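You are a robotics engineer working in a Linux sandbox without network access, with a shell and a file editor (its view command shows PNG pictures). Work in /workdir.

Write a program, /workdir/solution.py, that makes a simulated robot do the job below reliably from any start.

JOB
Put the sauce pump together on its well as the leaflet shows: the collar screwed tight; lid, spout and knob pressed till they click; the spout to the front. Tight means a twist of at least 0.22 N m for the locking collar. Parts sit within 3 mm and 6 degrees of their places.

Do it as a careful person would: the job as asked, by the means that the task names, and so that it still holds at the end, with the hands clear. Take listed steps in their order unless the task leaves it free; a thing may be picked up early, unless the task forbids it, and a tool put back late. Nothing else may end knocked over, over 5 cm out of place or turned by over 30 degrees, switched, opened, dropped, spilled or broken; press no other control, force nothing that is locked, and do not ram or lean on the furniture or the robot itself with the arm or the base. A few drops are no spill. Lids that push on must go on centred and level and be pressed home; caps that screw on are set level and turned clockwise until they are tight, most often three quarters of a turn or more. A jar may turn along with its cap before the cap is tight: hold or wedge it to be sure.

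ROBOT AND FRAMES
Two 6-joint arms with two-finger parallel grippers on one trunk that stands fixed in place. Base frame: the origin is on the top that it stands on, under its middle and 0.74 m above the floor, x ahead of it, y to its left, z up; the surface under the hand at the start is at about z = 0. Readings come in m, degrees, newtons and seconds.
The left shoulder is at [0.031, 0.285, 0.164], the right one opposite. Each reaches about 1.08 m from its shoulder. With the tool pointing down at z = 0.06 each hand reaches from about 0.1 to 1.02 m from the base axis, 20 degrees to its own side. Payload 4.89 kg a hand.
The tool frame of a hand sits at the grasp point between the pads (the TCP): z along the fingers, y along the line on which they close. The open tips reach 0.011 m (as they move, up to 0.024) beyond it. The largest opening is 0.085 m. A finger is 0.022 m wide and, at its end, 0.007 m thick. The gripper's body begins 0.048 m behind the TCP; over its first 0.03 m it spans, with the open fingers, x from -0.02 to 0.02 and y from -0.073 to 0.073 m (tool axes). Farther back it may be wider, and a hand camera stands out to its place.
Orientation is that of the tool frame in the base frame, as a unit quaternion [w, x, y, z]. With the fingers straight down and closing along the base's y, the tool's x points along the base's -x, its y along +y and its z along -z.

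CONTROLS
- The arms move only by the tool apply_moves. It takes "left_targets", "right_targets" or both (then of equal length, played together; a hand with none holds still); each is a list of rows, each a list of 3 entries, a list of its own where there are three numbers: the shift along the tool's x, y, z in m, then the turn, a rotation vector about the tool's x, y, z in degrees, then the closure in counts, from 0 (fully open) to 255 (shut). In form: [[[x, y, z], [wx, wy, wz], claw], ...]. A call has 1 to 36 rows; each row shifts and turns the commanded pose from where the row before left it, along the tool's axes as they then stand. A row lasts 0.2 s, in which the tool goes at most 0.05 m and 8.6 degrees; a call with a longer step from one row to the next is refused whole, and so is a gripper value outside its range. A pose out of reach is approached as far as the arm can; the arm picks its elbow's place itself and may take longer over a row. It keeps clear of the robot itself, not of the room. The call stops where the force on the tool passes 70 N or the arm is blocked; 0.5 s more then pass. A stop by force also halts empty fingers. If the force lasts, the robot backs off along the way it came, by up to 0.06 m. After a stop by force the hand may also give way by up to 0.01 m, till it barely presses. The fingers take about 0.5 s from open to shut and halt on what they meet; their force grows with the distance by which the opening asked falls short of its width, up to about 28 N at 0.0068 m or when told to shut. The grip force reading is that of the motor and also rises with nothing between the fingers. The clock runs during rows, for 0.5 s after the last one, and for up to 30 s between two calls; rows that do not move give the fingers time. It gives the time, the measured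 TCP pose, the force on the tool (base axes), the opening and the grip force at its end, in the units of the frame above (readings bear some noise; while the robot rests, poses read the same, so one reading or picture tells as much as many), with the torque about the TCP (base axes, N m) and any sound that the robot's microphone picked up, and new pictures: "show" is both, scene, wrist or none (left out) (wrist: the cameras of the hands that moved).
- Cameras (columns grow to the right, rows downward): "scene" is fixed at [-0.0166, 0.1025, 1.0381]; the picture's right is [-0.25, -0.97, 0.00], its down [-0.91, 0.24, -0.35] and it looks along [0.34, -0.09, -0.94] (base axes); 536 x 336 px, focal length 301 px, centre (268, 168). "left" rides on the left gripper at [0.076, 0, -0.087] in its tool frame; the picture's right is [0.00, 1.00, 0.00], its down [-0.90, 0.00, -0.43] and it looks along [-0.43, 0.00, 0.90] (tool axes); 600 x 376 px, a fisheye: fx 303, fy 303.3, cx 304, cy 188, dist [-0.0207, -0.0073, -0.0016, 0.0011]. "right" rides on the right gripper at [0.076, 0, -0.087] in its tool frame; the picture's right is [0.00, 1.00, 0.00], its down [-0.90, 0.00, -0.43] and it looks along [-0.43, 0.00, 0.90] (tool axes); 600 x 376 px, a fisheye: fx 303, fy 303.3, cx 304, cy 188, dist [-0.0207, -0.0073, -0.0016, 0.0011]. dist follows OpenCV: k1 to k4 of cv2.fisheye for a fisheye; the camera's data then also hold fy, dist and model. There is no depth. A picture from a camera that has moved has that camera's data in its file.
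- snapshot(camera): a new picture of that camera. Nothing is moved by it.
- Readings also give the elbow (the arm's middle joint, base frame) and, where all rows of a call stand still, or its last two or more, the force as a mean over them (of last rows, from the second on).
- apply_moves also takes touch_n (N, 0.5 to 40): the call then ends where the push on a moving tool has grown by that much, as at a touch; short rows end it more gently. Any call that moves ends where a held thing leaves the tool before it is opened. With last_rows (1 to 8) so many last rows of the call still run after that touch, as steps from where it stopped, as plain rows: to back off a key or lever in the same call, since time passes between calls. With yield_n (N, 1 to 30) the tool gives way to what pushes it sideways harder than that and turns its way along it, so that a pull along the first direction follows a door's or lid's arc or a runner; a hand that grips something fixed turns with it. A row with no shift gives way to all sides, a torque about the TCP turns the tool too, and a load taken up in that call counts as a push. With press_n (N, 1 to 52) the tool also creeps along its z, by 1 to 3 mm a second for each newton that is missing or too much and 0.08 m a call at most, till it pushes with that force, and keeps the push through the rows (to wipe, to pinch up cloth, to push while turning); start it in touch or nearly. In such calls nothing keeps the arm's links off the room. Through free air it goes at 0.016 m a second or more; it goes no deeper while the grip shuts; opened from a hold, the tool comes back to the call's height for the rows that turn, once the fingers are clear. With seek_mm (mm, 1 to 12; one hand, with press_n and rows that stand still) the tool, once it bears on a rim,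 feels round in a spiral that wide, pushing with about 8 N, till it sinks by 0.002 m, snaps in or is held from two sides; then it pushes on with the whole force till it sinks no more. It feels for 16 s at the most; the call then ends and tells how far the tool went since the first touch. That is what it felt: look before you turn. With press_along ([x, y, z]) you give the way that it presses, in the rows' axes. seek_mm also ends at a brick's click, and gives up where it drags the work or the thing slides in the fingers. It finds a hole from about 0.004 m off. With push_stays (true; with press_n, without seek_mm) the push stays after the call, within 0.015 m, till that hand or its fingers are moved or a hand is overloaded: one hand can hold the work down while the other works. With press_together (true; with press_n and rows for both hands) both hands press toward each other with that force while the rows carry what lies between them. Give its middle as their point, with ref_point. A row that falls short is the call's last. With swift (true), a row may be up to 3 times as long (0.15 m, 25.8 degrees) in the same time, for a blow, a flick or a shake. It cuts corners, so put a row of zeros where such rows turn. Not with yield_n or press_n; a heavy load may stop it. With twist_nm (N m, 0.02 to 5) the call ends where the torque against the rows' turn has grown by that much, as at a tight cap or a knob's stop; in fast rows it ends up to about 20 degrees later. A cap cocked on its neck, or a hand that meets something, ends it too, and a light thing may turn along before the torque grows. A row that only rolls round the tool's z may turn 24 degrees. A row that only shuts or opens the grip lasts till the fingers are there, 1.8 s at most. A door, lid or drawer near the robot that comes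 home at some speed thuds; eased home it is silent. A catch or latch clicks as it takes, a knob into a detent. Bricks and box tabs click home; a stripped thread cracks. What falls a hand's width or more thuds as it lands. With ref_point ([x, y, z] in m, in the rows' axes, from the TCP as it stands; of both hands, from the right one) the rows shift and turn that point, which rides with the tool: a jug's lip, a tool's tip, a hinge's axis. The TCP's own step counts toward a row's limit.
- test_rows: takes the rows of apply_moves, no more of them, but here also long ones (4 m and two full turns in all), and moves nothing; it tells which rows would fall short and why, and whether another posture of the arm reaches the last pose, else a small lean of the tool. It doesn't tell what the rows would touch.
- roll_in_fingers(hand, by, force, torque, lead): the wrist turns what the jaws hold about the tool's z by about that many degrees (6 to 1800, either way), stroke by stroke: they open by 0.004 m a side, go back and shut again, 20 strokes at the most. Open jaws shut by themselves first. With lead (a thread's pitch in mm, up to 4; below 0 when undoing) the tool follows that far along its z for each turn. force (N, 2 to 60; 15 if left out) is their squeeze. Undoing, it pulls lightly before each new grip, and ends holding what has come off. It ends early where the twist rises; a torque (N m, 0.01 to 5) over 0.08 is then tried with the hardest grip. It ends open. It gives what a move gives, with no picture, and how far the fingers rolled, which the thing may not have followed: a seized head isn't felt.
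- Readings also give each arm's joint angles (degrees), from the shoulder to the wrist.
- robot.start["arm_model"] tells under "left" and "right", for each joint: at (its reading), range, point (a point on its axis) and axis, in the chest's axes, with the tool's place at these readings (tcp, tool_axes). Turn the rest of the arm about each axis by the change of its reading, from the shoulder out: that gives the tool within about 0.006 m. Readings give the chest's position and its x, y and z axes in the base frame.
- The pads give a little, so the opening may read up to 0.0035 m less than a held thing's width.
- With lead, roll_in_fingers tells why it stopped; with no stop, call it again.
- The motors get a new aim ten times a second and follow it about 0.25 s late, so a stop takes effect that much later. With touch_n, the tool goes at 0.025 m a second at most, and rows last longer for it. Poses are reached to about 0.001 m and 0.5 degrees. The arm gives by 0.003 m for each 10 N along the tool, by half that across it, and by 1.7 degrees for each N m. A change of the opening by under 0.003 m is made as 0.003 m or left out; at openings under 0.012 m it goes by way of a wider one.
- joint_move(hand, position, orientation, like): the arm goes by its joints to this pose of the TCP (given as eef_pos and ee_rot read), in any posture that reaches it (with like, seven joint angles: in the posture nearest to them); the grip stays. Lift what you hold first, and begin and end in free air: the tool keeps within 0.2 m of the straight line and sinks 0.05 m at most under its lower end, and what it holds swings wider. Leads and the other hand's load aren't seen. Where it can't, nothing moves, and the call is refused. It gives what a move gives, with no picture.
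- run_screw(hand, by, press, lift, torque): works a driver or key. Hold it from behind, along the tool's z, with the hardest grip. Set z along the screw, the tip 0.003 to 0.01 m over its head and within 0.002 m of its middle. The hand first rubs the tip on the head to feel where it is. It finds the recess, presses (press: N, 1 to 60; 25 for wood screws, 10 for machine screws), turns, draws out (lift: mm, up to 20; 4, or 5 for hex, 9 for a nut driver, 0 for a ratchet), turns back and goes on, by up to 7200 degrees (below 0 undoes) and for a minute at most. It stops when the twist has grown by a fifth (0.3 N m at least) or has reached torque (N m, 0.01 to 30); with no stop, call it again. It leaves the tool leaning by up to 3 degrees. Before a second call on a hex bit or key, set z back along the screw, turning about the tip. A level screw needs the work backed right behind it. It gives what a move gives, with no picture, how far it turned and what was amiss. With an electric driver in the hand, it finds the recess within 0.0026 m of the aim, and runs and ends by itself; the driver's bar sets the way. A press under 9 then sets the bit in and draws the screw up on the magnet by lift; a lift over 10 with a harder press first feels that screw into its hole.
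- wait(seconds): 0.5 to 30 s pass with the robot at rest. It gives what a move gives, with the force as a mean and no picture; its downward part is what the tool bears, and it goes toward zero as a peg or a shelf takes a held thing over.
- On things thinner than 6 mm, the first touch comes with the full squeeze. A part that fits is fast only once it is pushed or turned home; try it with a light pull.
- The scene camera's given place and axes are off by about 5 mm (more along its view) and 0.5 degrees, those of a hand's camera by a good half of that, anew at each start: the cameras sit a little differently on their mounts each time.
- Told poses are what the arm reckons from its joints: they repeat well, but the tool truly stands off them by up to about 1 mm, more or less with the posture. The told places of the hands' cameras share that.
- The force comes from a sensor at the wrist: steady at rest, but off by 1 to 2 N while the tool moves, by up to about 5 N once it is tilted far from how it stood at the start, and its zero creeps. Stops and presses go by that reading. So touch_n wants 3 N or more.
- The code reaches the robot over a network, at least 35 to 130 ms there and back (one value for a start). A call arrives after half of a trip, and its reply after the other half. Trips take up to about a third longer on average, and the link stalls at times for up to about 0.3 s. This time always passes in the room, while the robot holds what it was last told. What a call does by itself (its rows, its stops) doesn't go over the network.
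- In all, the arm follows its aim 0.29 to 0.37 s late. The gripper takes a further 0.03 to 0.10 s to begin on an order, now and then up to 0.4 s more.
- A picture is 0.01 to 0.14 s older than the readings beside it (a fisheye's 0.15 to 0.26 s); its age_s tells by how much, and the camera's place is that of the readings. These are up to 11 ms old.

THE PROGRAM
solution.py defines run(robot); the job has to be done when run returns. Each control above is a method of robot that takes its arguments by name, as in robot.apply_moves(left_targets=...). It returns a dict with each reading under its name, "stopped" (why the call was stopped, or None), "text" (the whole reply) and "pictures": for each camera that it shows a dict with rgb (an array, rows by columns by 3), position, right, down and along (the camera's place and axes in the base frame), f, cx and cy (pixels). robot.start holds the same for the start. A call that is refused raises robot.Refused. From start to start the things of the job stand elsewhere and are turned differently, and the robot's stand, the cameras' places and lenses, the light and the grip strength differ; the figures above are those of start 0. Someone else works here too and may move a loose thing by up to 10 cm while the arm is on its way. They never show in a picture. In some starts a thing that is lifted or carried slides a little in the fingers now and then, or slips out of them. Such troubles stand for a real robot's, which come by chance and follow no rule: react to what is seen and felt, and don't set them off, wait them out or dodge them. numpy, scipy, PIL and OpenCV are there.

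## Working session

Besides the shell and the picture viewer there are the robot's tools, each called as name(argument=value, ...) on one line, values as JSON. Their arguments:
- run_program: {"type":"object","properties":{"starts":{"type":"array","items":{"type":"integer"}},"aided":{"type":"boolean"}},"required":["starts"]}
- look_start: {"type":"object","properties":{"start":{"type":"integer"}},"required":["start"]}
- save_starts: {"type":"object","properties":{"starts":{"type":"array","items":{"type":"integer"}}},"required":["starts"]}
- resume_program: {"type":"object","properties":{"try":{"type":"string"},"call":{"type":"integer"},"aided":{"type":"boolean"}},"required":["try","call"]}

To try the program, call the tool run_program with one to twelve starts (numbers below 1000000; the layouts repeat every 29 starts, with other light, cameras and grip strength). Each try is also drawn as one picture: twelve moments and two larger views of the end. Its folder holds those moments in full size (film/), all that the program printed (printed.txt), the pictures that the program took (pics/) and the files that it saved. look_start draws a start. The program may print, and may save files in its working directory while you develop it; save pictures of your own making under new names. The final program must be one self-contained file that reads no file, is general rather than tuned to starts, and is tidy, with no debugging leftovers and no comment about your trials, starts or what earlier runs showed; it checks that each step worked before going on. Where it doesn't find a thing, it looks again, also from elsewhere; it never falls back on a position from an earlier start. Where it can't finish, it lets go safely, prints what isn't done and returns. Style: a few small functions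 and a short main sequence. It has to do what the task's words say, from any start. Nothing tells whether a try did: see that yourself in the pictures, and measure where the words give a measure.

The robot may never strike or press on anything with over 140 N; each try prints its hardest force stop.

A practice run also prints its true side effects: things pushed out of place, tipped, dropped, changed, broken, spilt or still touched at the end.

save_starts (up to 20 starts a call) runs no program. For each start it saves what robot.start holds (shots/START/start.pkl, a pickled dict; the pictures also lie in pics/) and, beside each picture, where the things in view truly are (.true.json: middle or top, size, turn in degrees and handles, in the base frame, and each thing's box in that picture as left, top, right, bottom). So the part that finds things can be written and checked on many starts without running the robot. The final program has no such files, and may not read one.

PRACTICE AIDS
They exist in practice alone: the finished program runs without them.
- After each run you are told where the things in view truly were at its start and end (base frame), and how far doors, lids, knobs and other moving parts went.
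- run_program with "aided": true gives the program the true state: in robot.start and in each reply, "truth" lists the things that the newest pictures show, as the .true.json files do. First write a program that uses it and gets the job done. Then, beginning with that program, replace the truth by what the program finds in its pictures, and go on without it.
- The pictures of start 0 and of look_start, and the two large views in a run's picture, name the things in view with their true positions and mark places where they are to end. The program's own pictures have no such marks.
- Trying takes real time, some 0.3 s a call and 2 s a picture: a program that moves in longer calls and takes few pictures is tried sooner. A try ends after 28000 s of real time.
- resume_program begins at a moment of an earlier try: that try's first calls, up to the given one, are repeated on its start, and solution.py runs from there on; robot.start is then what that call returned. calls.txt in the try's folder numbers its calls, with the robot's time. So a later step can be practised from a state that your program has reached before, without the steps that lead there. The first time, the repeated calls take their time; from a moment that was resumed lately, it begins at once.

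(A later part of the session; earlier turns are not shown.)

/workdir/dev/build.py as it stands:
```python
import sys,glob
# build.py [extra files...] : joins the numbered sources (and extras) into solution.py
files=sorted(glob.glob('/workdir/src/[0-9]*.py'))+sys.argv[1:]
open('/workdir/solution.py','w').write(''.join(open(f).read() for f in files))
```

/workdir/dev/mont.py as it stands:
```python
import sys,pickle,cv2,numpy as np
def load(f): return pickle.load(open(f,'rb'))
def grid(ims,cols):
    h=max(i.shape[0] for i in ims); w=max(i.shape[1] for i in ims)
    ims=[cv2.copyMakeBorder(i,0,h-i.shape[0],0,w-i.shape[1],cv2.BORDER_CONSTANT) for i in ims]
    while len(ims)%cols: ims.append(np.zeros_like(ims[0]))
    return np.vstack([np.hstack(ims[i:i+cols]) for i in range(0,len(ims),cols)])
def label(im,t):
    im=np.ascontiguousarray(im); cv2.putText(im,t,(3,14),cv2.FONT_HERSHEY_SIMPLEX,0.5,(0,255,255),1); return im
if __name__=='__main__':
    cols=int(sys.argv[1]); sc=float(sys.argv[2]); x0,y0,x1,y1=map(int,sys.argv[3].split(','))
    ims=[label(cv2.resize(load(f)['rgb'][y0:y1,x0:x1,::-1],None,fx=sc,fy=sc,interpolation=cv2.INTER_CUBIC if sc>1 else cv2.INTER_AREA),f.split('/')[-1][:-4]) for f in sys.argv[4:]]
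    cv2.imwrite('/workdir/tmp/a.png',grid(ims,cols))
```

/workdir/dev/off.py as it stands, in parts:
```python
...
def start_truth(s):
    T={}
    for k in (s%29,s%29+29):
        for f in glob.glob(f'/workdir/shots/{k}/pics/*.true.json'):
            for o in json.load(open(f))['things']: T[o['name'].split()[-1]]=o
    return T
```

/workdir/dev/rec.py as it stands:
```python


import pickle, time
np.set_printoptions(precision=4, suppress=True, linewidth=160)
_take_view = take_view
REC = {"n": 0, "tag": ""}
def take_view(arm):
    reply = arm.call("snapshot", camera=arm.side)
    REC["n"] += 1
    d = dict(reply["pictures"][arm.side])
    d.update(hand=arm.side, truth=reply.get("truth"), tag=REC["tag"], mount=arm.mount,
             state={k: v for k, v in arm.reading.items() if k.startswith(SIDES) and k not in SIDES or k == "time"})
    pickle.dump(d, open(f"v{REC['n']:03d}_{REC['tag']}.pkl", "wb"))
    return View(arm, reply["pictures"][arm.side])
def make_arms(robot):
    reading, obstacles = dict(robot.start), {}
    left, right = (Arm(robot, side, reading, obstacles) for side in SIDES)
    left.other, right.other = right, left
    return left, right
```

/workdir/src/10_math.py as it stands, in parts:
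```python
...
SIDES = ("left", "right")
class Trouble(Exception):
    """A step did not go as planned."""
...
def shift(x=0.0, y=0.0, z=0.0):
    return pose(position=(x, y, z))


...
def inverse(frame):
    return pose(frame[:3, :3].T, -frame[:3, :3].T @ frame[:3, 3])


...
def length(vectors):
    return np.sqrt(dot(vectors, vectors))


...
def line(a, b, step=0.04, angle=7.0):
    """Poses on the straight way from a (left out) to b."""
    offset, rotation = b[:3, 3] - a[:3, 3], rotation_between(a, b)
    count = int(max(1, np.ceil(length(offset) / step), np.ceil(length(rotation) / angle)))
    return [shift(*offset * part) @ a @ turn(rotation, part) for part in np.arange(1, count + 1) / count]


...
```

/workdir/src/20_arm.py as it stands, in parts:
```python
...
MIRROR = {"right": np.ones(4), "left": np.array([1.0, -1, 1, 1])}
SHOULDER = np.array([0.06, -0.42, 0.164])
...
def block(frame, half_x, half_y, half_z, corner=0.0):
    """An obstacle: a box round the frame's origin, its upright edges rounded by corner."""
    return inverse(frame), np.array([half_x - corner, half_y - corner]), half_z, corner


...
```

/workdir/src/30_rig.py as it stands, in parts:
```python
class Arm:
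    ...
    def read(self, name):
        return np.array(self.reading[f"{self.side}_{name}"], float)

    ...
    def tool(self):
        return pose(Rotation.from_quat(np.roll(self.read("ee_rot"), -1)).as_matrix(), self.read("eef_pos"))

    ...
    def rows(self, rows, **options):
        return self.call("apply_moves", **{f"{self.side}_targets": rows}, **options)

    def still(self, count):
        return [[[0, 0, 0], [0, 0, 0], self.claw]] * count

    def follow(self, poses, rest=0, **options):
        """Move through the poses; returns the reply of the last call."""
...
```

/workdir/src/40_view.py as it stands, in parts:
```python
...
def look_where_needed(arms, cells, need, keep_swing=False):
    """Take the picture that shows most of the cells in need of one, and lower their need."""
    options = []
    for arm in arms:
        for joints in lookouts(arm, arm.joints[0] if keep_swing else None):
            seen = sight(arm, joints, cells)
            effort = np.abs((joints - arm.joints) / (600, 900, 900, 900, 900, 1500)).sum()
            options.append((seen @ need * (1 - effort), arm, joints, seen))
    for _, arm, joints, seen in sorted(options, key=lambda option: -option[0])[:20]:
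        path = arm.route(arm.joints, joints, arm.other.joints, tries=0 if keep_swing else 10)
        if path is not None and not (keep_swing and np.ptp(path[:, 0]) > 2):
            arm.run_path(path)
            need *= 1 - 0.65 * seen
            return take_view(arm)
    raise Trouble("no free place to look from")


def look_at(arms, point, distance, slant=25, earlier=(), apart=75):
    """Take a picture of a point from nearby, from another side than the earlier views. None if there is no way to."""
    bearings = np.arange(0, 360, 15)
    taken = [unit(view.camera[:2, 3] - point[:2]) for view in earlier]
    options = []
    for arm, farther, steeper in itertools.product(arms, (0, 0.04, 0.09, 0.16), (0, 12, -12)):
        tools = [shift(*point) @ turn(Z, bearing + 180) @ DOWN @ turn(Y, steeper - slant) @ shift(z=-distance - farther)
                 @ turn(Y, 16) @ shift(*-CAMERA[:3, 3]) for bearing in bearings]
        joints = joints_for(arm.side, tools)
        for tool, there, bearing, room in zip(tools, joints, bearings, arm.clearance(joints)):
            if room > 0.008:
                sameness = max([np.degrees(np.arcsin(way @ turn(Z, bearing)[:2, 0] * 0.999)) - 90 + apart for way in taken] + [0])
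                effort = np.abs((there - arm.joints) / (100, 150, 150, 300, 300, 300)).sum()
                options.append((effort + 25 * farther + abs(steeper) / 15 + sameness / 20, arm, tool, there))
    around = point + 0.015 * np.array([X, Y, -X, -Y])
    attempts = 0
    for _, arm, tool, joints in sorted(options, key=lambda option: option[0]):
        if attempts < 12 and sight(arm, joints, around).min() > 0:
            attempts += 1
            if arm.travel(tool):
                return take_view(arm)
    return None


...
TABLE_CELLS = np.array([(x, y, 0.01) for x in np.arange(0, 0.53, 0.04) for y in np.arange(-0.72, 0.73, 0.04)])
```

resume_program(try="016_start0", call=215, aided=true)

```text
start 0: the program ran to its end; ended at 532 s after 44 calls; force stops 0; side effects: none; picture: runs/017_start0/film.png
truly, at the start (base frame, m): pump barrel middle [0.37, 0.299, 0.048], turned 31.0 degrees; pump spring middle [0.366, 0.1, 0.025], turned -179.0 degrees; pump plunger middle [0.136, 0.312, 0.061], turned -58.0 degrees; portion ring middle [0.133, -0.072, 0.008], turned -16.0 degrees; well lid middle [0.394, -0.158, 0.017], turned 53.0 degrees; locking collar middle [0.164, 0.016, 0.013], turned -168.0 degrees; spout head middle [0.329, -0.295, 0.01], turned 76.0 degrees; pump knob middle [0.371, -0.424, 0.013], turned 164.0 degrees; leaflet middle [0.604, -0.02, 0.133], turned -88.0 degrees
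truly, at the end (base frame, m): pump plunger middle [0.308, 0.0, 0.151], turned 99.0 degrees; portion ring middle [0.308, 0.0, 0.147], turned -30.0 degrees; well lid middle [0.308, 0.0, 0.109], turned 90.0 degrees; locking collar middle [0.308, 0.0, 0.127], turned 86.0 degrees; spout head middle [0.266, 0.0, 0.21], turned -90.0 degrees; pump knob middle [0.308, 0.0, 0.235], turned 179.0 degrees; drying board middle [0.184, 0.236, 0.012], turned -58.0 degrees; leaflet middle [0.604, -0.02, 0.133], turned -88.0 degrees; drying board middle [0.253, -0.26, 0.011], turned -90.0 degrees
0.0281 | 
[('pump plunger', [0.308, 0.0, 0.151], 108.0, 0, [0.098, 0.203]), ('spout head', [0.266, -0.007, 0.209], -80.0, 0, [0.188, 0.231])]
turn tcp [ 0.3079 -0.0002  0.2242] F [1.  0.1 0.2] T [-0.03  0.11  0.01] open 0.0281 | 
[('pump plunger', [0.308, 0.0, 0.151], 99.0, 0, [0.098, 0.203]), ('spout head', [0.265, 0.0, 0.209], -90.0, 0, [0.187, 0.231])]
open tcp [ 0.308  -0.0003  0.2241] F [ 0.7  0.3 -0.2] T [-0.01  0.1   0.01] open 0.0415 | 
[('pump plunger', [0.308, 0.0, 0.151], 99.0, 0, [0.098, 0.203]), ('spout head', [0.265, 0.0, 0.209], -90.0, 0, [0.188, 0.231])]
refine knob [ 0.5375  0.1847 -2.0717] 0.73
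plan knob left 0
claw 95 0.0531
down tcp [ 0.372  -0.4233  0.0292] F [ 0.2 -0.6  0.1] T [0.07 0.04 0.02] open 0.0531 | 
grip tcp [ 0.3721 -0.4234  0.0293] F [ 0.4 -0.8  0.3] T [0.1  0.06 0.02] open 0.0371 | 
lift tcp [ 0.3714 -0.4234  0.0886] F [ 0.3 -0.2  0.4] T [0.02 0.04 0.01] open 0.0371 | 
seat 0.25299953124803815
lower tcp [ 0.3094 -0.0001  0.2578] F [ 0.4 -0.2 -0.1] T [0.01 0.06 0.01] open 0.0371 | stopped in row 8 (left hand): the force on the tool changed by as much as was asked; the commanded pose now lies on the row's line, as far along as the tool got
[('spout head', [0.267, 0.0, 0.21], -90.0, 0, [0.188, 0.232]), ('pump knob', [0.31, 0.0, 0.242], 179.0, 1, [0.229, 0.255])]
step tcp [ 0.3093 -0.0003  0.2555] F [-0.3 -0.5  0. ] T [ 0.06 -0.02  0.02] open 0.0371 | 
step tcp [ 0.3091 -0.0002  0.2538] F [ 0.3 -0.2  0. ] T [0.02 0.08 0.02] open 0.0371 | 
[('spout head', [0.266, 0.0, 0.21], -90.0, 0, [0.188, 0.232]), ('pump knob', [0.31, 0.0, 0.238], 179.0, 1, [0.225, 0.251])]
step tcp [ 0.309  -0.0002  0.2521] F [-0.4 -0.3  1.8] T [0.1  0.   0.01] open 0.0371 | 
step tcp [ 0.309  -0.0002  0.2519] F [-0.7 -0.2  5.2] T [ 0.14 -0.02  0.01] open 0.0371 | 
[('spout head', [0.266, 0.0, 0.21], -90.0, 0, [0.188, 0.232]), ('pump knob', [0.31, 0.0, 0.236], 179.0, 1, [0.223, 0.25])]
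step tcp [ 0.3091 -0.0004  0.2518] F [-1.   0.   9.8] T [0.14 0.02 0.01] open 0.0371 | 
step tcp [ 0.3093 -0.0007  0.2516] F [-1.3  0.  14.8] T [0.13 0.02 0.01] open 0.0371 | 
[('spout head', [0.267, -0.001, 0.21], -90.0, 1, [0.188, 0.232]), ('pump knob', [0.31, -0.001, 0.236], 179.0, 1, [0.223, 0.249])]
step tcp [ 0.3093 -0.0005  0.2507] F [-0.4  0.4 18.3] T [0.08 0.18 0.02] open 0.0371 | heard: snap
press12 tcp [ 0.3095 -0.      0.2508] F [-0.2 -1.4 10.6] T [0.09 0.17 0.02] open 0.0371 | 
open tcp [0.3094 0.0001 0.2509] F [ 1.  -0.9  0.2] T [0.11 0.15 0.01] open 0.0519 |
```

```bash
cd /workdir && head -8 runs/017_start0/printed.txt; python3 dev/mont.py 3 1.3 100,50,500,376 runs/017_start0/v*_{held,over,in}.pkl runs/017_start0/v00{1,4}_tr.pkl runs/017_start0/v011*.pkl
```

```text
plan spout right 0
down tcp [ 0.308  -0.0003  0.2239] F [ 0.5 -0.2  0.4] T [0.05 0.07 0.01] open 0.0441 | 
grip tcp [ 0.3079 -0.0003  0.2241] F [ 0.2 -0.4  1.4] T [0.09 0.11 0.01] open 0.0281 | 
turn tcp [ 0.3079 -0.0002  0.2241] F [ 0.4 -0.2  0.4] T [ 0.03 -0.01  0.01] open 0.0281 | 
[('pump plunger', [0.308, 0.0, 0.151], 119.0, 0, [0.098, 0.203]), ('spout head', [0.268, -0.015, 0.209], -70.0, 0, [0.187, 0.231])]
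turn tcp [ 0.3078 -0.0002  0.2242] F [0.7 0.6 0.9] T [-0.02  0.16  0.01] open 0.0281 | 
[('pump plunger', [0.308, 0.0, 0.151], 108.0, 0, [0.098, 0.203]), ('spout head', [0.266, -0.007, 0.209], -80.0, 0, [0.188, 0.231])]
turn tcp [ 0.3079 -0.0002  0.2242] F [1.  0.1 0.2] T [-0.03  0.11  0.01] open 0.0281 | 
```

View /workdir/tmp/a.png

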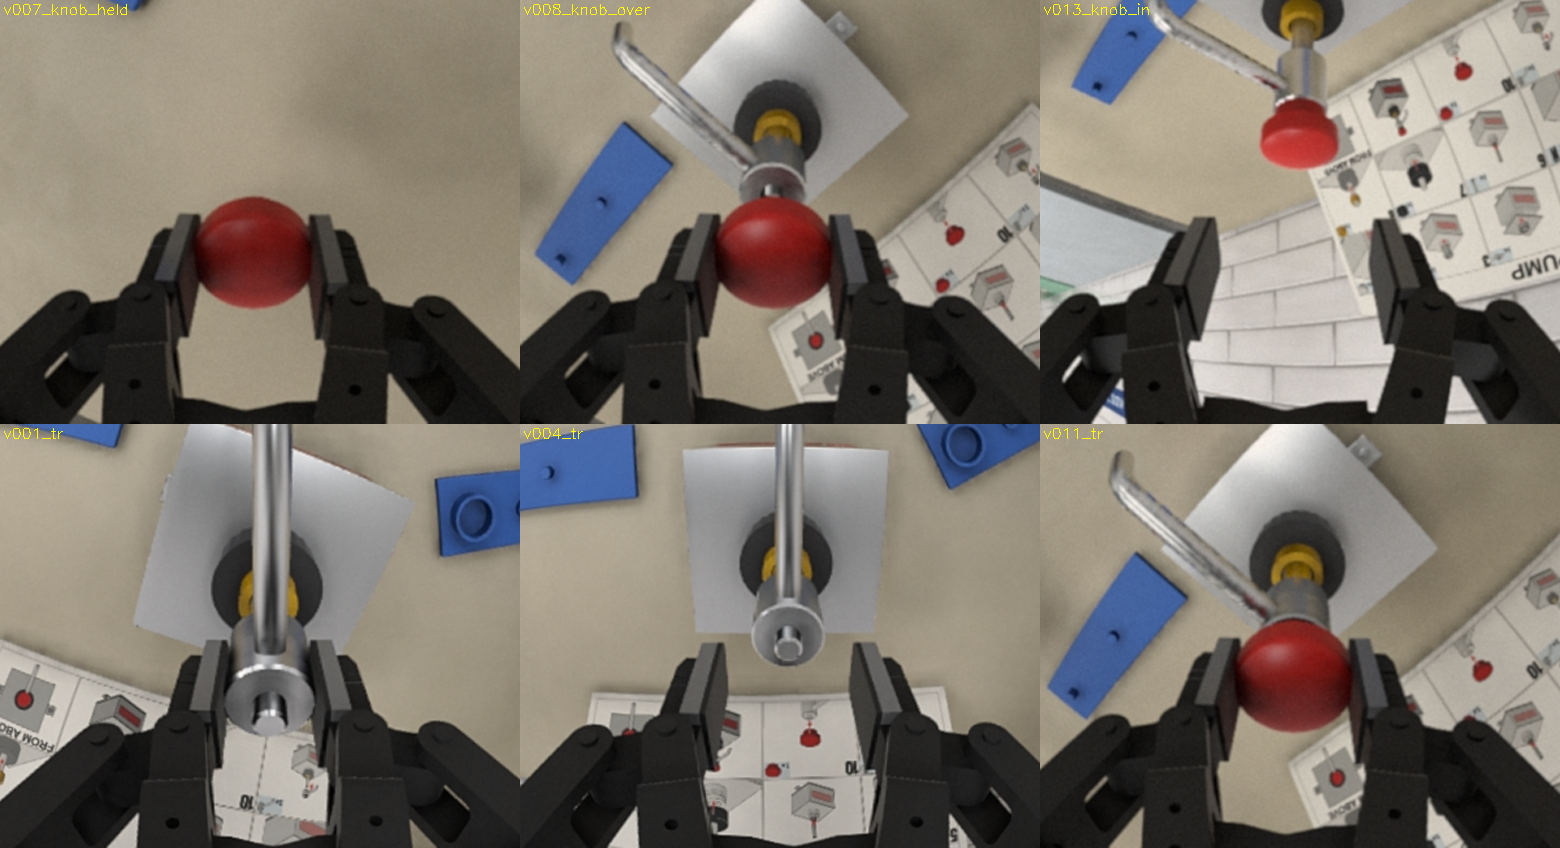

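```bash
cd /workdir && grep -n "snapshot" runs/017_start0/calls.txt | awk '{print $1}' | cut -d: -f1 | tr '\n' ' '; cat > dev/e9.py <<'EOF'
def tr(arm, *names):
    REC['tag'] = 'tr'; take_view(arm); r = arm.reading
    return [(o['centre'], o['tilt']) for o in r['truth'] if any(n in o['name'] for n in names)]
def run(robot):
    arms = make_arms(robot)
    arm = max(arms, key=lambda a: a.read('grip_force')); arm.claw = 255
    name, depth = {0.04: ('barrel', 0.03), 0.01: ('plunger', 0.03), 0.05: ('collar', 0.1), 0.03: ('ring', 0.03)}[round(arm.opening, 2)]
    home = arm.tool
    for d in (0.001 * Y, 0.002 * Y, 0.002 * X, -0.0035 * Y, -0.0035 * X):
        arm.follow([home @ shift(*d)], rest=2); z0 = arm.tool[2, 3]
        r = arm.follow(line(arm.tool, shift(z=-depth) @ arm.tool, 0.003), touch_n=4)
        print(d * 1000, 'went', round((z0 - arm.tool[2, 3]) * 1000, 1), arm.read('force'), bool(r['stopped']), tr(arm, name))
        if r['stopped']:
            r = arm.rows(arm.still(4), press_n=8, seek_mm=4)
            print('  seek', round((z0 - arm.tool[2, 3]) * 1000, 1), (inverse(home) @ arm.tool)[:2, 3] * 1000, arm.read('force'), str(r['stopped'])[:150], tr(arm, name))
        arm.follow(line(arm.tool, shift(z=home[2, 3] - arm.tool[2, 3]) @ arm.tool, 0.01), rest=2)
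EOF
python3 dev/build.py dev/rec.py dev/exp_lib.py dev/e9.py; ls runs/011_start0 | grep v0 | tr '\n' ' '; ls runs/012_start0 | grep v0 | tr '\n' ' '
```

```text
2 4 10 12 20 23 30 33 38 40 42 49 51 58 60 62 68 70 76 78 80 86 88 97 99 101 107 109 111 141 150 155 161 165 167 173 175 182 184 190 192 194 197 200 203 206 208 210 212 215 222 224 226 229 231 233 240 242 244 247 250 253 259 v001_barrel_in.pkl v002_ball.pkl v003_ball.pkl v004_ball_held.pkl v005_ball_over.pkl v006_ball_in.pkl v007_spring.pkl v008_spring.pkl v009_spring_held.pkl v010_spring_over.pkl v011_spring_in.pkl v012_plunger.pkl v013_plunger.pkl v014_plunger_held.pkl v015_plunger_over.pkl v016_plunger_in.pkl v001_collar.pkl v002_collar.pkl v003_collar_held.pkl v004_collar_over.pkl v005_collar_in.pkl v006_collar_in.pkl 
```

resume_program(try="009_start0", call=33, aided=true)

```text
start 0: the program ran to its end; ended at 164 s after 28 calls; force stops 0; side effects: pump barrel is still touched; picture: runs/018_start0/film.png
truly, at the start (base frame, m): pump barrel middle [0.37, 0.299, 0.048], turned 31.0 degrees; pump spring middle [0.366, 0.1, 0.025], turned -179.0 degrees; pump plunger middle [0.136, 0.312, 0.061], turned -58.0 degrees; portion ring middle [0.133, -0.072, 0.008], turned -16.0 degrees; well lid middle [0.394, -0.158, 0.017], turned 53.0 degrees; locking collar middle [0.164, 0.016, 0.013], turned -168.0 degrees; spout head middle [0.329, -0.295, 0.01], turned 76.0 degrees; pump knob middle [0.371, -0.424, 0.013], turned 164.0 degrees; leaflet middle [0.604, -0.02, 0.133], turned -88.0 degrees
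truly, at the end (base frame, m): pump barrel middle [0.309, 0.0, 0.186], turned -15.0 degrees; valve ball middle [0.269, -0.114, 0.008], turned 93.0 degrees; pump spring middle [0.366, 0.1, 0.025], turned -179.0 degrees; pump plunger middle [0.136, 0.312, 0.061], turned -58.0 degrees; portion ring middle [0.133, -0.072, 0.008], turned -16.0 degrees; well lid middle [0.308, 0.0, 0.109], turned 90.0 degrees; locking collar middle [0.164, 0.016, 0.013], turned -168.0 degrees; spout head middle [0.329, -0.295, 0.01], turned 76.0 degrees; pump knob middle [0.371, -0.424, 0.013], turned 164.0 degrees; leaflet middle [0.604, -0.02, 0.133], turned -88.0 degrees; drying board middle [0.184, 0.236, 0.012], turned -58.0 degrees; drying board middle [0.253, -0.26, 0.011], turned -90.0 degrees
[0. 1. 0.] went 13.9 [ 0.   0.2 -1.3] True [([0.309, 0.001, 0.17], 0)]
  seek 91.8 [0.2246 0.1707] [-0.9 -4.   0.4] None [([0.308, 0.0, 0.093], 0)]
[0. 2. 0.] went 13.5 [-0.4 -0.6 -1. ] True [([0.309, 0.002, 0.171], 1)]
  seek 76.0 [-0.2275  0.3882] [-3.6 -2.7  0.9] None [([0.309, 0.0, 0.108], 1)]
[2. 0. 0.] went 30.5 [ 0.6 -0.5 -0.8] False [([0.307, 0.001, 0.154], 1)]
[-0.  -3.5 -0. ] went 12.0 [ 1.5 -0.1  0.8] True [([0.305, -0.003, 0.173], 1)]
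  seek 91.8 [-0.0544 -0.9617] [ 1.  -0.5 -0.7] None [([0.308, 0.0, 0.093], 0)]
[-3.5 -0.  -0. ] went 12.1 [ 0.6 -0.4  0.9] True [([0.311, -0.003, 0.172], 2)]
  seek 92.4 [ 0.3714 -0.3946] [ 0.6 -1.1 -0.5] None [([0.308, 0.0, 0.094], 2)]
```

resume_program(try="011_start0", call=88, aided=true)

```text
start 0: the program ran to its end; ended at 288 s after 28 calls; force stops 0; side effects: pump plunger is still touched; picture: runs/019_start0/film.png
truly, at the start (base frame, m): pump barrel middle [0.37, 0.299, 0.048], turned 31.0 degrees; pump spring middle [0.366, 0.1, 0.025], turned -179.0 degrees; pump plunger middle [0.136, 0.312, 0.061], turned -58.0 degrees; portion ring middle [0.133, -0.072, 0.008], turned -16.0 degrees; well lid middle [0.394, -0.158, 0.017], turned 53.0 degrees; locking collar middle [0.164, 0.016, 0.013], turned -168.0 degrees; spout head middle [0.329, -0.295, 0.01], turned 76.0 degrees; pump knob middle [0.371, -0.424, 0.013], turned 164.0 degrees; leaflet middle [0.604, -0.02, 0.133], turned -88.0 degrees
truly, at the end (base frame, m): pump barrel middle [0.308, 0.0, 0.088], turned -15.0 degrees; pump spring middle [0.307, 0.0, 0.073], turned 180.0 degrees; pump plunger middle [0.309, 0.0, 0.207], turned -83.0 degrees; portion ring middle [0.133, -0.072, 0.008], turned -16.0 degrees; well lid middle [0.308, 0.0, 0.109], turned 90.0 degrees; locking collar middle [0.164, 0.016, 0.013], turned -168.0 degrees; spout head middle [0.329, -0.295, 0.01], turned 76.0 degrees; pump knob middle [0.371, -0.424, 0.013], turned 164.0 degrees; leaflet middle [0.604, -0.02, 0.133], turned -88.0 degrees; drying board middle [0.184, 0.236, 0.012], turned -58.0 degrees; drying board middle [0.253, -0.26, 0.011], turned -90.0 degrees
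[0. 1. 0.] went 16.0 [-0.2  0.1 -0.6] True [([0.306, 0.0, 0.185], 1)]
  seek 52.1 [-0.9213  0.4897] [0.1 1.1 7.8] None [([0.307, 0.0, 0.151], 0)]
[0. 2. 0.] went 17.4 [1.3 0.1 0.3] True [([0.305, 0.0, 0.186], 1)]
  seek 53.9 [0.0855 1.6383] [2.  1.  7.7] None [([0.306, -0.001, 0.151], 2)]
[2. 0. 0.] went 29.6 [0.6 1.4 0.1] False [([0.306, -0.002, 0.175], 2)]
[-0.  -3.5 -0. ] went 16.8 [0.1 0.1 1.2] True [([0.311, -0.003, 0.188], 2)]
  seek 54.6 [ 0.8749 -0.7848] [0.2 0.3 2. ] stopped in row 4 (right hand): it sank and bears again, or is held from two sides; the commanded pose is now the measured one [([0.307, -0.002, 0.151], 2)]
[-3.5 -0.  -0. ] went 18.8 [0.8 0.1 1.4] True [([0.309, 0.002, 0.187], 2)]
  seek 55.9 [-3.4782 -2.3078] [0.3 0.3 1.5] stopped in row 4 (right hand): it sank and bears again, or is held from two sides; the commanded pose is now the measured one [([0.309, 0.0, 0.151], 1)]
```

resume_program(try="014_start0", call=175, aided=true)

```text
start 0: the program ran to its end; ended at 427 s after 24 calls; force stops 0; side effects: pump ring is still touched; picture: runs/020_start0/film.png
truly, at the start (base frame, m): pump barrel middle [0.37, 0.299, 0.048], turned 31.0 degrees; pump spring middle [0.366, 0.1, 0.025], turned -179.0 degrees; pump plunger middle [0.136, 0.312, 0.061], turned -58.0 degrees; portion ring middle [0.133, -0.072, 0.008], turned -16.0 degrees; well lid middle [0.394, -0.158, 0.017], turned 53.0 degrees; locking collar middle [0.164, 0.016, 0.013], turned -168.0 degrees; spout head middle [0.329, -0.295, 0.01], turned 76.0 degrees; pump knob middle [0.371, -0.424, 0.013], turned 164.0 degrees; leaflet middle [0.604, -0.02, 0.133], turned -88.0 degrees
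truly, at the end (base frame, m): pump plunger middle [0.31, 0.0, 0.173], turned 133.0 degrees; portion ring middle [0.313, 0.001, 0.223], turned -30.0 degrees; well lid middle [0.308, 0.0, 0.109], turned 90.0 degrees; locking collar middle [0.308, 0.0, 0.127], turned 86.0 degrees; spout head middle [0.329, -0.295, 0.01], turned 76.0 degrees; pump knob middle [0.371, -0.424, 0.013], turned 164.0 degrees; leaflet middle [0.604, -0.02, 0.133], turned -88.0 degrees; drying board middle [0.184, 0.236, 0.012], turned -58.0 degrees; drying board middle [0.253, -0.26, 0.011], turned -90.0 degrees
[0. 1. 0.] went 30.1 [0.4 0.5 0.2] False [([0.308, 0.001, 0.192], 1)]
[0. 2. 0.] went 30.3 [0.5 0.3 0.5] False [([0.307, 0.002, 0.193], 1)]
[2. 0. 0.] went 29.6 [ 0.7 -0.1  0.6] False [([0.306, -0.001, 0.192], 1)]
[-0.  -3.5 -0. ] went 11.7 [0.4 0.7 1.1] True [([0.311, -0.002, 0.211], 1)]
  seek 74.8 [ 0.0094 -0.0292] [0.9 0.1 0.8] stopped in row 4 (right hand): it sank and bears again, or is held from two sides; the commanded pose is now the measured one [([0.308, 0.001, 0.148], 0)]
[-3.5 -0.  -0. ] went 12.5 [0.5 0.2 0.4] True [([0.311, 0.004, 0.21], 2)]
  seek 22.7 [-3.0791 -3.0362] [-1.   0.5  1.3] stopped in row 4 (right hand): it sank and bears again, or is held from two sides; the commanded pose is now the measured one [([0.313, 0.001, 0.201], 16)]
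```

```bash
cd /workdir
python3 - <<'EOF'
s=open('src/40_view.py').read()
s=s.replace('''key=lambda option: -option[0])[:20]:''','''key=lambda option: -option[0])[:60]:''')
s=s.replace('''    raise Trouble("no free place to look from")\n''','''    return None\n''')
s=s.replace("tries=0 if keep_swing else 10)","tries=0)")
open('src/40_view.py','w').write(s)
EOF
cat > dev/collect3.py <<'EOF'

import json, glob, os
def run(robot):
    arms = make_arms(robot)
    ob = arms[0].obstacles
    s = int(os.getcwd().split('start')[-1].split('_')[0])
    T = {}
    for k in (s % 29, s % 29 + 29):
        for f in glob.glob(f'/workdir/shots/{k}/pics/*.true.json'):
            for o in json.load(open(f))['things']: T[o['name'].split()[-1]] = o
    for arm in arms:
        d = dict(robot.start["pictures"][arm.side])
        d.update(hand=arm.side, truth=robot.start.get("truth"), tag='start', mount=arm.mount,
                 state={k: v for k, v in arm.reading.items() if k.startswith(SIDES) and k not in SIDES or k == "time"})
        pickle.dump(d, open(f"v000_{arm.side}.pkl", "wb"))
    ob["leaflet"] = [block(shift(0.7, 0, 0.13), 0.25, 0.65, 0.14)]
    ob["low"] = [block(shift(0.3, 0, 0.0), 0.3, 0.8, 0.08)]
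    need = np.ones(len(TABLE_CELLS))
    REC["tag"] = "first"
    for arm in arms:
        near = length(TABLE_CELLS[:, :2] - (SHOULDER * MIRROR[arm.side][:3])[:2]) < 0.27
        for _ in range(2):
            w = need * np.where(near, 1, 0.05); before = w.copy()
            look_where_needed([arm], TABLE_CELLS, w, keep_swing=True)
            need *= w / before
    if 'plunger' in T: ob["plunger"] = [block(shift(*T['plunger']['centre']), 0.012, 0.012, 0.055, 0.012)]
    else: print('no plunger truth')
    REC["tag"] = "survey"
    for i in range(7):
        look_where_needed(arms, TABLE_CELLS, need)
EOF
python3 dev/build.py dev/rec.py dev/collect3.py; python3 - <<'EOF'
exec(open('/workdir/dev/off.py').read())
for s in range(29):
    T=start_truth(s); print(s,[n for n in 'lid barrel ball spring plunger collar ring head knob leaflet'.split() if n not in T],end='; ')
EOF
time python3 dev/fake.py 1 2
```

```text
0 []; 1 []; 2 []; 3 []; 4 []; 5 []; 6 []; 7 []; 8 []; 9 []; 10 []; 11 []; 12 []; 13 []; 14 []; 15 ['ring']; 16 ['ring']; 17 []; 18 []; 19 []; 20 []; 21 ['collar']; 22 []; 23 []; 24 []; 25 []; 26 []; 27 []; 28 []; start 1 time 49 calls 23
start 2 time 36 calls 22
real	0m25.761s
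user	0m25.828s
sys	0m2.577s
```

run_program(starts=[1,2,4,5,6,7,8,9,10,11,12,13], aided=true)

```text
start 1: the program ran to its end; ended at 60 s after 22 calls; force stops 0; side effects: none; picture: runs/021_start1/film.png
truly, at the start (base frame, m): pump barrel middle [0.328, 0.409, 0.048], turned -9.0 degrees; valve ball middle [0.177, 0.08, 0.008], turned -1.0 degrees; pump spring middle [0.284, 0.433, 0.011], turned -84.0 degrees; pump plunger middle [0.221, 0.486, 0.061], turned -88.0 degrees; portion ring middle [0.378, -0.244, 0.008], turned 135.0 degrees; well lid middle [0.429, -0.124, 0.017], turned -81.0 degrees; locking collar middle [0.134, 0.179, 0.013], turned -29.0 degrees; spout head middle [0.066, -0.214, 0.01], turned -83.0 degrees; pump knob middle [0.139, -0.173, 0.013], turned -131.0 degrees; leaflet middle [0.56, 0.219, 0.133], turned -94.0 degrees; drying board middle [0.253, -0.11, 0.011], turned -90.0 degrees
truly, at the end (base frame, m): pump barrel middle [0.328, 0.409, 0.048], turned -9.0 degrees; pump spring middle [0.284, 0.433, 0.011], turned -84.0 degrees; pump plunger middle [0.221, 0.486, 0.061], turned -88.0 degrees; portion ring middle [0.378, -0.244, 0.008], turned 135.0 degrees; well lid middle [0.429, -0.124, 0.017], turned -81.0 degrees; locking collar middle [0.134, 0.179, 0.013], turned -29.0 degrees; spout head middle [0.066, -0.214, 0.01], turned -83.0 degrees; pump knob middle [0.139, -0.173, 0.013], turned -131.0 degrees; drying board middle [0.224, 0.396, 0.012], turned -88.0 degrees

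start 2: the program ran to its end; ended at 68 s after 23 calls; force stops 0; side effects: none; picture: runs/021_start2/film.png
truly, at the start (base frame, m): pump barrel middle [0.346, 0.234, 0.048], turned -63.0 degrees; pump spring middle [0.145, 0.043, 0.025], turned -172.0 degrees; pump plunger middle [0.251, 0.311, 0.061], turned -119.0 degrees; portion ring middle [0.401, -0.083, 0.008], turned 84.0 degrees; well lid middle [0.404, -0.212, 0.017], turned -93.0 degrees; locking collar middle [0.423, -0.358, 0.013], turned -21.0 degrees; spout head middle [0.078, -0.203, 0.01], turned -106.0 degrees; pump knob middle [0.259, -0.111, 0.013], turned -177.0 degrees; leaflet middle [0.6, 0.065, 0.133], turned -89.0 degrees
truly, at the end (base frame, m): pump barrel middle [0.346, 0.234, 0.048], turned -63.0 degrees; valve ball middle [0.335, 0.039, 0.016], turned 29.0 degrees; pump spring middle [0.145, 0.043, 0.025], turned -172.0 degrees; pump plunger middle [0.251, 0.311, 0.061], turned -119.0 degrees; portion ring middle [0.401, -0.083, 0.008], turned 84.0 degrees; well lid middle [0.404, -0.212, 0.017], turned -93.0 degrees; locking collar middle [0.423, -0.358, 0.013], turned -21.0 degrees; spout head middle [0.078, -0.203, 0.01], turned -106.0 degrees; pump knob middle [0.259, -0.111, 0.013], turned -177.0 degrees; leaflet middle [0.6, 0.065, 0.133], turned -89.0 degrees; drying board middle [0.207, 0.232, 0.012], turned -119.0 degrees; drying board middle [0.253, -0.26, 0.011], turned -90.0 degrees

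start 4: the program ran to its end; ended at 53 s after 22 calls; force stops 0; side effects: none; picture: runs/021_start4/film.png
truly, at the start (base frame, m): pump barrel middle [0.345, 0.282, 0.048], turned 33.0 degrees; pump spring middle [0.107, -0.027, 0.025], turned -179.0 degrees; pump plunger middle [0.245, 0.299, 0.061], turned -84.0 degrees; portion ring middle [0.341, -0.384, 0.008], turned 102.0 degrees; well lid middle [0.439, -0.271, 0.017], turned -91.0 degrees; locking collar middle [0.422, 0.0, 0.013], turned -65.0 degrees; spout head middle [0.142, -0.167, 0.01], turned 54.0 degrees; pump knob middle [0.354, -0.464, 0.013], turned -158.0 degrees; leaflet middle [0.621, -0.097, 0.133], turned -91.0 degrees; drying board middle [0.253, -0.31, 0.011], turned -90.0 degrees
truly, at the end (base frame, m): pump barrel middle [0.345, 0.282, 0.048], turned 33.0 degrees; pump plunger middle [0.245, 0.299, 0.061], turned -84.0 degrees; portion ring middle [0.341, -0.384, 0.008], turned 102.0 degrees; well lid middle [0.439, -0.271, 0.017], turned -91.0 degrees; locking collar middle [0.422, 0.0, 0.013], turned -65.0 degrees; pump knob middle [0.354, -0.464, 0.013], turned -158.0 degrees; drying board middle [0.253, -0.31, 0.011], turned -90.0 degrees

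start 5: the program ran to its end; ended at 58 s after 23 calls; force stops 0; side effects: none; picture: runs/021_start5/film.png
truly, at the start (base frame, m): pump barrel middle [0.364, 0.011, 0.048], turned -156.0 degrees; valve ball middle [0.386, 0.102, 0.008], turned -84.0 degrees; pump spring middle [0.143, 0.269, 0.025], turned -164.0 degrees; pump plunger middle [0.318, 0.413, 0.061], turned -115.0 degrees; portion ring middle [0.292, -0.091, 0.008], turned 74.0 degrees; well lid middle [0.356, -0.29, 0.017], turned 160.0 degrees; locking collar middle [0.335, 0.164, 0.013], turned -3.0 degrees; spout head middle [0.083, -0.205, 0.01], turned 138.0 degrees; pump knob middle [0.091, 0.015, 0.013], turned 21.0 degrees; leaflet middle [0.542, 0.072, 0.133], turned -96.0 degrees
truly, at the end (base frame, m): pump barrel middle [0.364, 0.011, 0.048], turned -156.0 degrees; valve ball middle [0.386, 0.102, 0.008], turned -84.0 degrees; pump spring middle [0.143, 0.269, 0.025], turned -164.0 degrees; pump plunger middle [0.318, 0.413, 0.061], turned -115.0 degrees; portion ring middle [0.292, -0.091, 0.008], turned 74.0 degrees; well lid middle [0.356, -0.29, 0.017], turned 160.0 degrees; locking collar middle [0.335, 0.164, 0.013], turned -3.0 degrees; spout head middle [0.083, -0.205, 0.01], turned 138.0 degrees; pump knob middle [0.091, 0.015, 0.013], turned 21.0 degrees; leaflet middle [0.542, 0.072, 0.133], turned -96.0 degrees; drying board middle [0.281, 0.332, 0.012], turned -115.0 degrees

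start 6: the program ran to its end; ended at 59 s after 23 calls; force stops 0; side effects: none; picture: runs/021_start6/film.png
truly, at the start (base frame, m): pump barrel middle [0.368, 0.301, 0.048], turned 94.0 degrees; valve ball middle [0.364, 0.07, 0.008], turned -24.0 degrees; pump spring middle [0.419, 0.447, 0.025], turned 118.0 degrees; pump plunger middle [0.244, 0.489, 0.061], turned -111.0 degrees; portion ring middle [0.088, -0.045, 0.008], turned -54.0 degrees; well lid middle [0.435, -0.109, 0.017], turned -14.0 degrees; locking collar middle [0.18, 0.198, 0.013], turned 135.0 degrees; spout head middle [0.25, -0.241, 0.01], turned 10.0 degrees; pump knob middle [0.116, 0.075, 0.021], turned -166.0 degrees; leaflet middle [0.554, 0.228, 0.133], turned -89.0 degrees; drying board middle [0.212, 0.405, 0.012], turned -111.0 degrees; drying board middle [0.178, -0.016, 0.011], turned -73.0 degrees
truly, at the end (base frame, m): pump barrel middle [0.368, 0.301, 0.048], turned 94.0 degrees; pump spring middle [0.419, 0.447, 0.025], turned 118.0 degrees; pump plunger middle [0.244, 0.489, 0.061], turned -111.0 degrees; portion ring middle [0.088, -0.045, 0.008], turned -54.0 degrees; well lid middle [0.435, -0.109, 0.017], turned -14.0 degrees; locking collar middle [0.18, 0.198, 0.013], turned 135.0 degrees; pump knob middle [0.116, 0.075, 0.021], turned -166.0 degrees; leaflet middle [0.554, 0.228, 0.133], turned -89.0 degrees; drying board middle [0.212, 0.405, 0.012], turned -111.0 degrees

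start 7: the program ran to its end; ended at 58 s after 22 calls; force stops 0; side effects: none; picture: runs/021_start7/film.png
truly, at the start (base frame, m): pump barrel middle [0.374, 0.389, 0.048], turned 148.0 degrees; valve ball middle [0.315, 0.228, 0.016], turned -111.0 degrees; pump spring middle [0.194, 0.247, 0.025], turned 159.0 degrees; pump plunger middle [0.273, 0.583, 0.061], turned -91.0 degrees; portion ring middle [0.132, -0.216, 0.008], turned 40.0 degrees; well lid middle [0.375, -0.08, 0.017], turned -137.0 degrees; locking collar middle [0.395, 0.119, 0.013], turned -94.0 degrees; spout head middle [0.115, 0.037, 0.01], turned 160.0 degrees; pump knob middle [0.308, 0.095, 0.013], turned 26.0 degrees; leaflet middle [0.602, 0.147, 0.133], turned -90.0 degrees; drying board middle [0.198, -0.001, 0.011], turned -102.0 degrees; drying board middle [0.272, 0.493, 0.012], turned -91.0 degrees
truly, at the end (base frame, m): pump barrel middle [0.374, 0.389, 0.048], turned 148.0 degrees; pump spring middle [0.194, 0.247, 0.025], turned 159.0 degrees; pump plunger middle [0.273, 0.583, 0.061], turned -91.0 degrees; portion ring middle [0.132, -0.216, 0.008], turned 40.0 degrees; well lid middle [0.375, -0.08, 0.017], turned -137.0 degrees; locking collar middle [0.395, 0.119, 0.013], turned -94.0 degrees; spout head middle [0.115, 0.037, 0.01], turned 160.0 degrees; pump knob middle [0.308, 0.095, 0.013], turned 26.0 degrees; drying board middle [0.198, -0.001, 0.011], turned -102.0 degrees

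start 8: the program ran to its end; ended at 80 s after 26 calls; force stops 0; side effects: none; picture: runs/021_start8/film.png
truly, at the start (base frame, m): pump barrel middle [0.388, 0.324, 0.048], turned -14.0 degrees; valve ball middle [0.429, 0.252, 0.008], turned -37.0 degrees; pump spring middle [0.429, 0.169, 0.025], turned -112.0 degrees; pump plunger middle [0.235, 0.458, 0.061], turned -105.0 degrees; portion ring middle [0.18, 0.018, 0.008], turned -14.0 degrees; well lid middle [0.379, -0.015, 0.017], turned -89.0 degrees; locking collar middle [0.341, -0.229, 0.013], turned 169.0 degrees; spout head middle [0.205, 0.117, 0.01], turned 72.0 degrees; pump knob middle [0.112, -0.186, 0.013], turned 64.0 degrees; leaflet middle [0.599, 0.231, 0.133], turned -86.0 degrees; drying board middle [0.253, -0.11, 0.011], turned -90.0 degrees
truly, at the end (base frame, m): pump barrel middle [0.388, 0.324, 0.048], turned -14.0 degrees; valve ball middle [0.429, 0.252, 0.008], turned -37.0 degrees; pump spring middle [0.429, 0.169, 0.025], turned -112.0 degrees; pump plunger middle [0.235, 0.458, 0.061], turned -105.0 degrees; portion ring middle [0.18, 0.018, 0.008], turned -14.0 degrees; well lid middle [0.379, -0.015, 0.017], turned -89.0 degrees; locking collar middle [0.341, -0.229, 0.013], turned 169.0 degrees; spout head middle [0.205, 0.117, 0.01], turned 72.0 degrees; pump knob middle [0.112, -0.186, 0.013], turned 64.0 degrees; drying board middle [0.253, -0.11, 0.011], turned -90.0 degrees; drying board middle [0.212, 0.371, 0.012], turned -105.0 degrees; leaflet middle [0.599, 0.231, 0.133], turned -86.0 degrees

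start 9: the program ran to its end; ended at 62 s after 22 calls; force stops 0; side effects: none; picture: runs/021_start9/film.png
truly, at the start (base frame, m): pump barrel middle [0.243, 0.264, 0.048], turned 148.0 degrees; valve ball middle [0.286, 0.556, 0.008], turned -114.0 degrees; pump spring middle [0.288, 0.405, 0.011], turned -178.0 degrees; pump plunger middle [0.221, 0.523, 0.061], turned -91.0 degrees; portion ring middle [0.371, -0.17, 0.008], turned -153.0 degrees; well lid middle [0.404, -0.06, 0.017], turned -4.0 degrees; locking collar middle [0.436, 0.165, 0.013], turned -133.0 degrees; spout head middle [0.152, 0.16, 0.01], turned 83.0 degrees; pump knob middle [0.209, -0.286, 0.013], turned 169.0 degrees; leaflet middle [0.606, 0.178, 0.133], turned -92.0 degrees; drying board middle [0.253, -0.11, 0.011], turned -90.0 degrees
truly, at the end (base frame, m): pump barrel middle [0.243, 0.264, 0.048], turned 148.0 degrees; valve ball middle [0.286, 0.556, 0.008], turned -114.0 degrees; pump spring middle [0.288, 0.405, 0.011], turned -178.0 degrees; pump plunger middle [0.221, 0.523, 0.061], turned -91.0 degrees; portion ring middle [0.371, -0.17, 0.008], turned -153.0 degrees; well lid middle [0.404, -0.06, 0.017], turned -4.0 degrees; locking collar middle [0.436, 0.165, 0.013], turned -133.0 degrees; spout head middle [0.152, 0.16, 0.01], turned 83.0 degrees; pump knob middle [0.209, -0.286, 0.013], turned 169.0 degrees; drying board middle [0.22, 0.433, 0.012], turned -91.0 degrees; drying board middle [0.253, -0.11, 0.011], turned -90.0 degrees

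start 10: the program ran to its end; ended at 68 s after 24 calls; force stops 0; side effects: none; picture: runs/021_start10/film.png
truly, at the start (base frame, m): pump barrel middle [0.314, 0.237, 0.048], turned -143.0 degrees; valve ball middle [0.416, 0.178, 0.008], turned -11.0 degrees; pump spring middle [0.115, 0.198, 0.025], turned -92.0 degrees; pump plunger middle [0.236, 0.481, 0.061], turned -97.0 degrees; portion ring middle [0.303, -0.05, 0.008], turned 158.0 degrees; well lid middle [0.384, -0.164, 0.017], turned -167.0 degrees; locking collar middle [0.114, 0.086, 0.013], turned 18.0 degrees; spout head middle [0.101, -0.249, 0.01], turned -94.0 degrees; pump knob middle [0.154, -0.007, 0.013], turned 99.0 degrees; leaflet middle [0.526, 0.197, 0.133], turned -101.0 degrees; drying board middle [0.203, -0.16, 0.011], turned -90.0 degrees
truly, at the end (base frame, m): pump barrel middle [0.314, 0.237, 0.048], turned -143.0 degrees; valve ball middle [0.416, 0.178, 0.008], turned -11.0 degrees; pump spring middle [0.115, 0.198, 0.025], turned -92.0 degrees; pump plunger middle [0.236, 0.481, 0.061], turned -97.0 degrees; portion ring middle [0.303, -0.05, 0.008], turned 158.0 degrees; well lid middle [0.384, -0.164, 0.017], turned -167.0 degrees; locking collar middle [0.114, 0.086, 0.013], turned 18.0 degrees; spout head middle [0.101, -0.249, 0.01], turned -94.0 degrees; pump knob middle [0.154, -0.007, 0.013], turned 99.0 degrees; drying board middle [0.203, -0.16, 0.011], turned -90.0 degrees

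start 11: the program ran to its end; ended at 54 s after 22 calls; force stops 0; side effects: none; picture: runs/021_start11/film.png
truly, at the start (base frame, m): pump barrel middle [0.412, 0.316, 0.048], turned 60.0 degrees; valve ball middle [0.339, 0.342, 0.008], turned -39.0 degrees; pump spring middle [0.039, 0.24, 0.025], turned 132.0 degrees; pump plunger middle [0.2, 0.37, 0.061], turned -86.0 degrees; portion ring middle [0.159, 0.036, 0.008], turned -63.0 degrees; well lid middle [0.341, -0.358, 0.017], turned -28.0 degrees; locking collar middle [0.369, -0.047, 0.013], turned -138.0 degrees; spout head middle [0.057, -0.219, 0.01], turned 132.0 degrees; pump knob middle [0.084, -0.037, 0.013], turned -107.0 degrees; leaflet middle [0.535, 0.058, 0.133], turned -89.0 degrees
truly, at the end (base frame, m): pump barrel middle [0.412, 0.316, 0.048], turned 60.0 degrees; valve ball middle [0.339, 0.342, 0.008], turned -39.0 degrees; pump spring middle [0.039, 0.24, 0.025], turned 132.0 degrees; pump plunger middle [0.2, 0.37, 0.061], turned -86.0 degrees; portion ring middle [0.159, 0.036, 0.008], turned -63.0 degrees; well lid middle [0.341, -0.358, 0.017], turned -28.0 degrees; locking collar middle [0.369, -0.047, 0.013], turned -138.0 degrees; spout head middle [0.057, -0.219, 0.01], turned 132.0 degrees; pump knob middle [0.084, -0.037, 0.013], turned -107.0 degrees

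start 12: the program ran to its end; ended at 60 s after 22 calls; force stops 0; side effects: none; picture: runs/021_start12/film.png
truly, at the start (base frame, m): pump barrel middle [0.449, 0.263, 0.048], turned -93.0 degrees; valve ball middle [0.317, -0.16, 0.008], turned -58.0 degrees; pump spring middle [0.144, 0.254, 0.025], turned 134.0 degrees; pump plunger middle [0.278, 0.29, 0.061], turned -90.0 degrees; portion ring middle [0.376, -0.401, 0.008], turned 31.0 degrees; well lid middle [0.372, -0.269, 0.017], turned -91.0 degrees; locking collar middle [0.108, 0.031, 0.013], turned 165.0 degrees; spout head middle [0.383, -0.544, 0.01], turned -65.0 degrees; pump knob middle [0.432, -0.022, 0.013], turned 103.0 degrees; leaflet middle [0.612, -0.076, 0.133], turned -94.0 degrees; drying board middle [0.278, 0.2, 0.012], turned -90.0 degrees
truly, at the end (base frame, m): pump barrel middle [0.449, 0.263, 0.048], turned -93.0 degrees; valve ball middle [0.317, -0.16, 0.008], turned -58.0 degrees; pump spring middle [0.144, 0.254, 0.025], turned 134.0 degrees; pump plunger middle [0.278, 0.29, 0.061], turned -90.0 degrees; portion ring middle [0.376, -0.401, 0.008], turned 31.0 degrees; well lid middle [0.372, -0.269, 0.017], turned -91.0 degrees; locking collar middle [0.108, 0.031, 0.013], turned 165.0 degrees; spout head middle [0.383, -0.544, 0.01], turned -65.0 degrees; pump knob middle [0.432, -0.022, 0.013], turned 103.0 degrees; drying board middle [0.278, 0.2, 0.012], turned -90.0 degrees; drying board middle [0.253, -0.31, 0.011], turned -90.0 degrees

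start 13: the program ran to its end; ended at 64 s after 22 calls; force stops 0; side effects: none; picture: runs/021_start13/film.png
truly, at the start (base frame, m): pump barrel middle [0.111, 0.003, 0.048], turned 27.0 degrees; valve ball middle [0.397, -0.075, 0.008], turned 0.0 degrees; pump spring middle [0.329, 0.096, 0.025], turned 70.0 degrees; pump plunger middle [0.24, 0.317, 0.061], turned -91.0 degrees; portion ring middle [0.468, -0.35, 0.008], turned 17.0 degrees; well lid middle [0.394, -0.225, 0.017], turned 149.0 degrees; locking collar middle [0.198, -0.084, 0.013], turned 102.0 degrees; spout head middle [0.283, -0.454, 0.01], turned 28.0 degrees; pump knob middle [0.358, -0.357, 0.013], turned -18.0 degrees; leaflet middle [0.604, -0.026, 0.133], turned -92.0 degrees
truly, at the end (base frame, m): pump barrel middle [0.111, 0.003, 0.048], turned 27.0 degrees; pump spring middle [0.329, 0.096, 0.025], turned 70.0 degrees; pump plunger middle [0.24, 0.317, 0.061], turned -91.0 degrees; portion ring middle [0.468, -0.35, 0.008], turned 17.0 degrees; well lid middle [0.394, -0.225, 0.017], turned 149.0 degrees; locking collar middle [0.198, -0.084, 0.013], turned 102.0 degrees; drying board middle [0.238, 0.227, 0.012], turned -91.0 degrees; leaflet middle [0.604, -0.026, 0.133], turned -92.0 degrees; drying board middle [0.253, -0.31, 0.011], turned -90.0 degrees
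```

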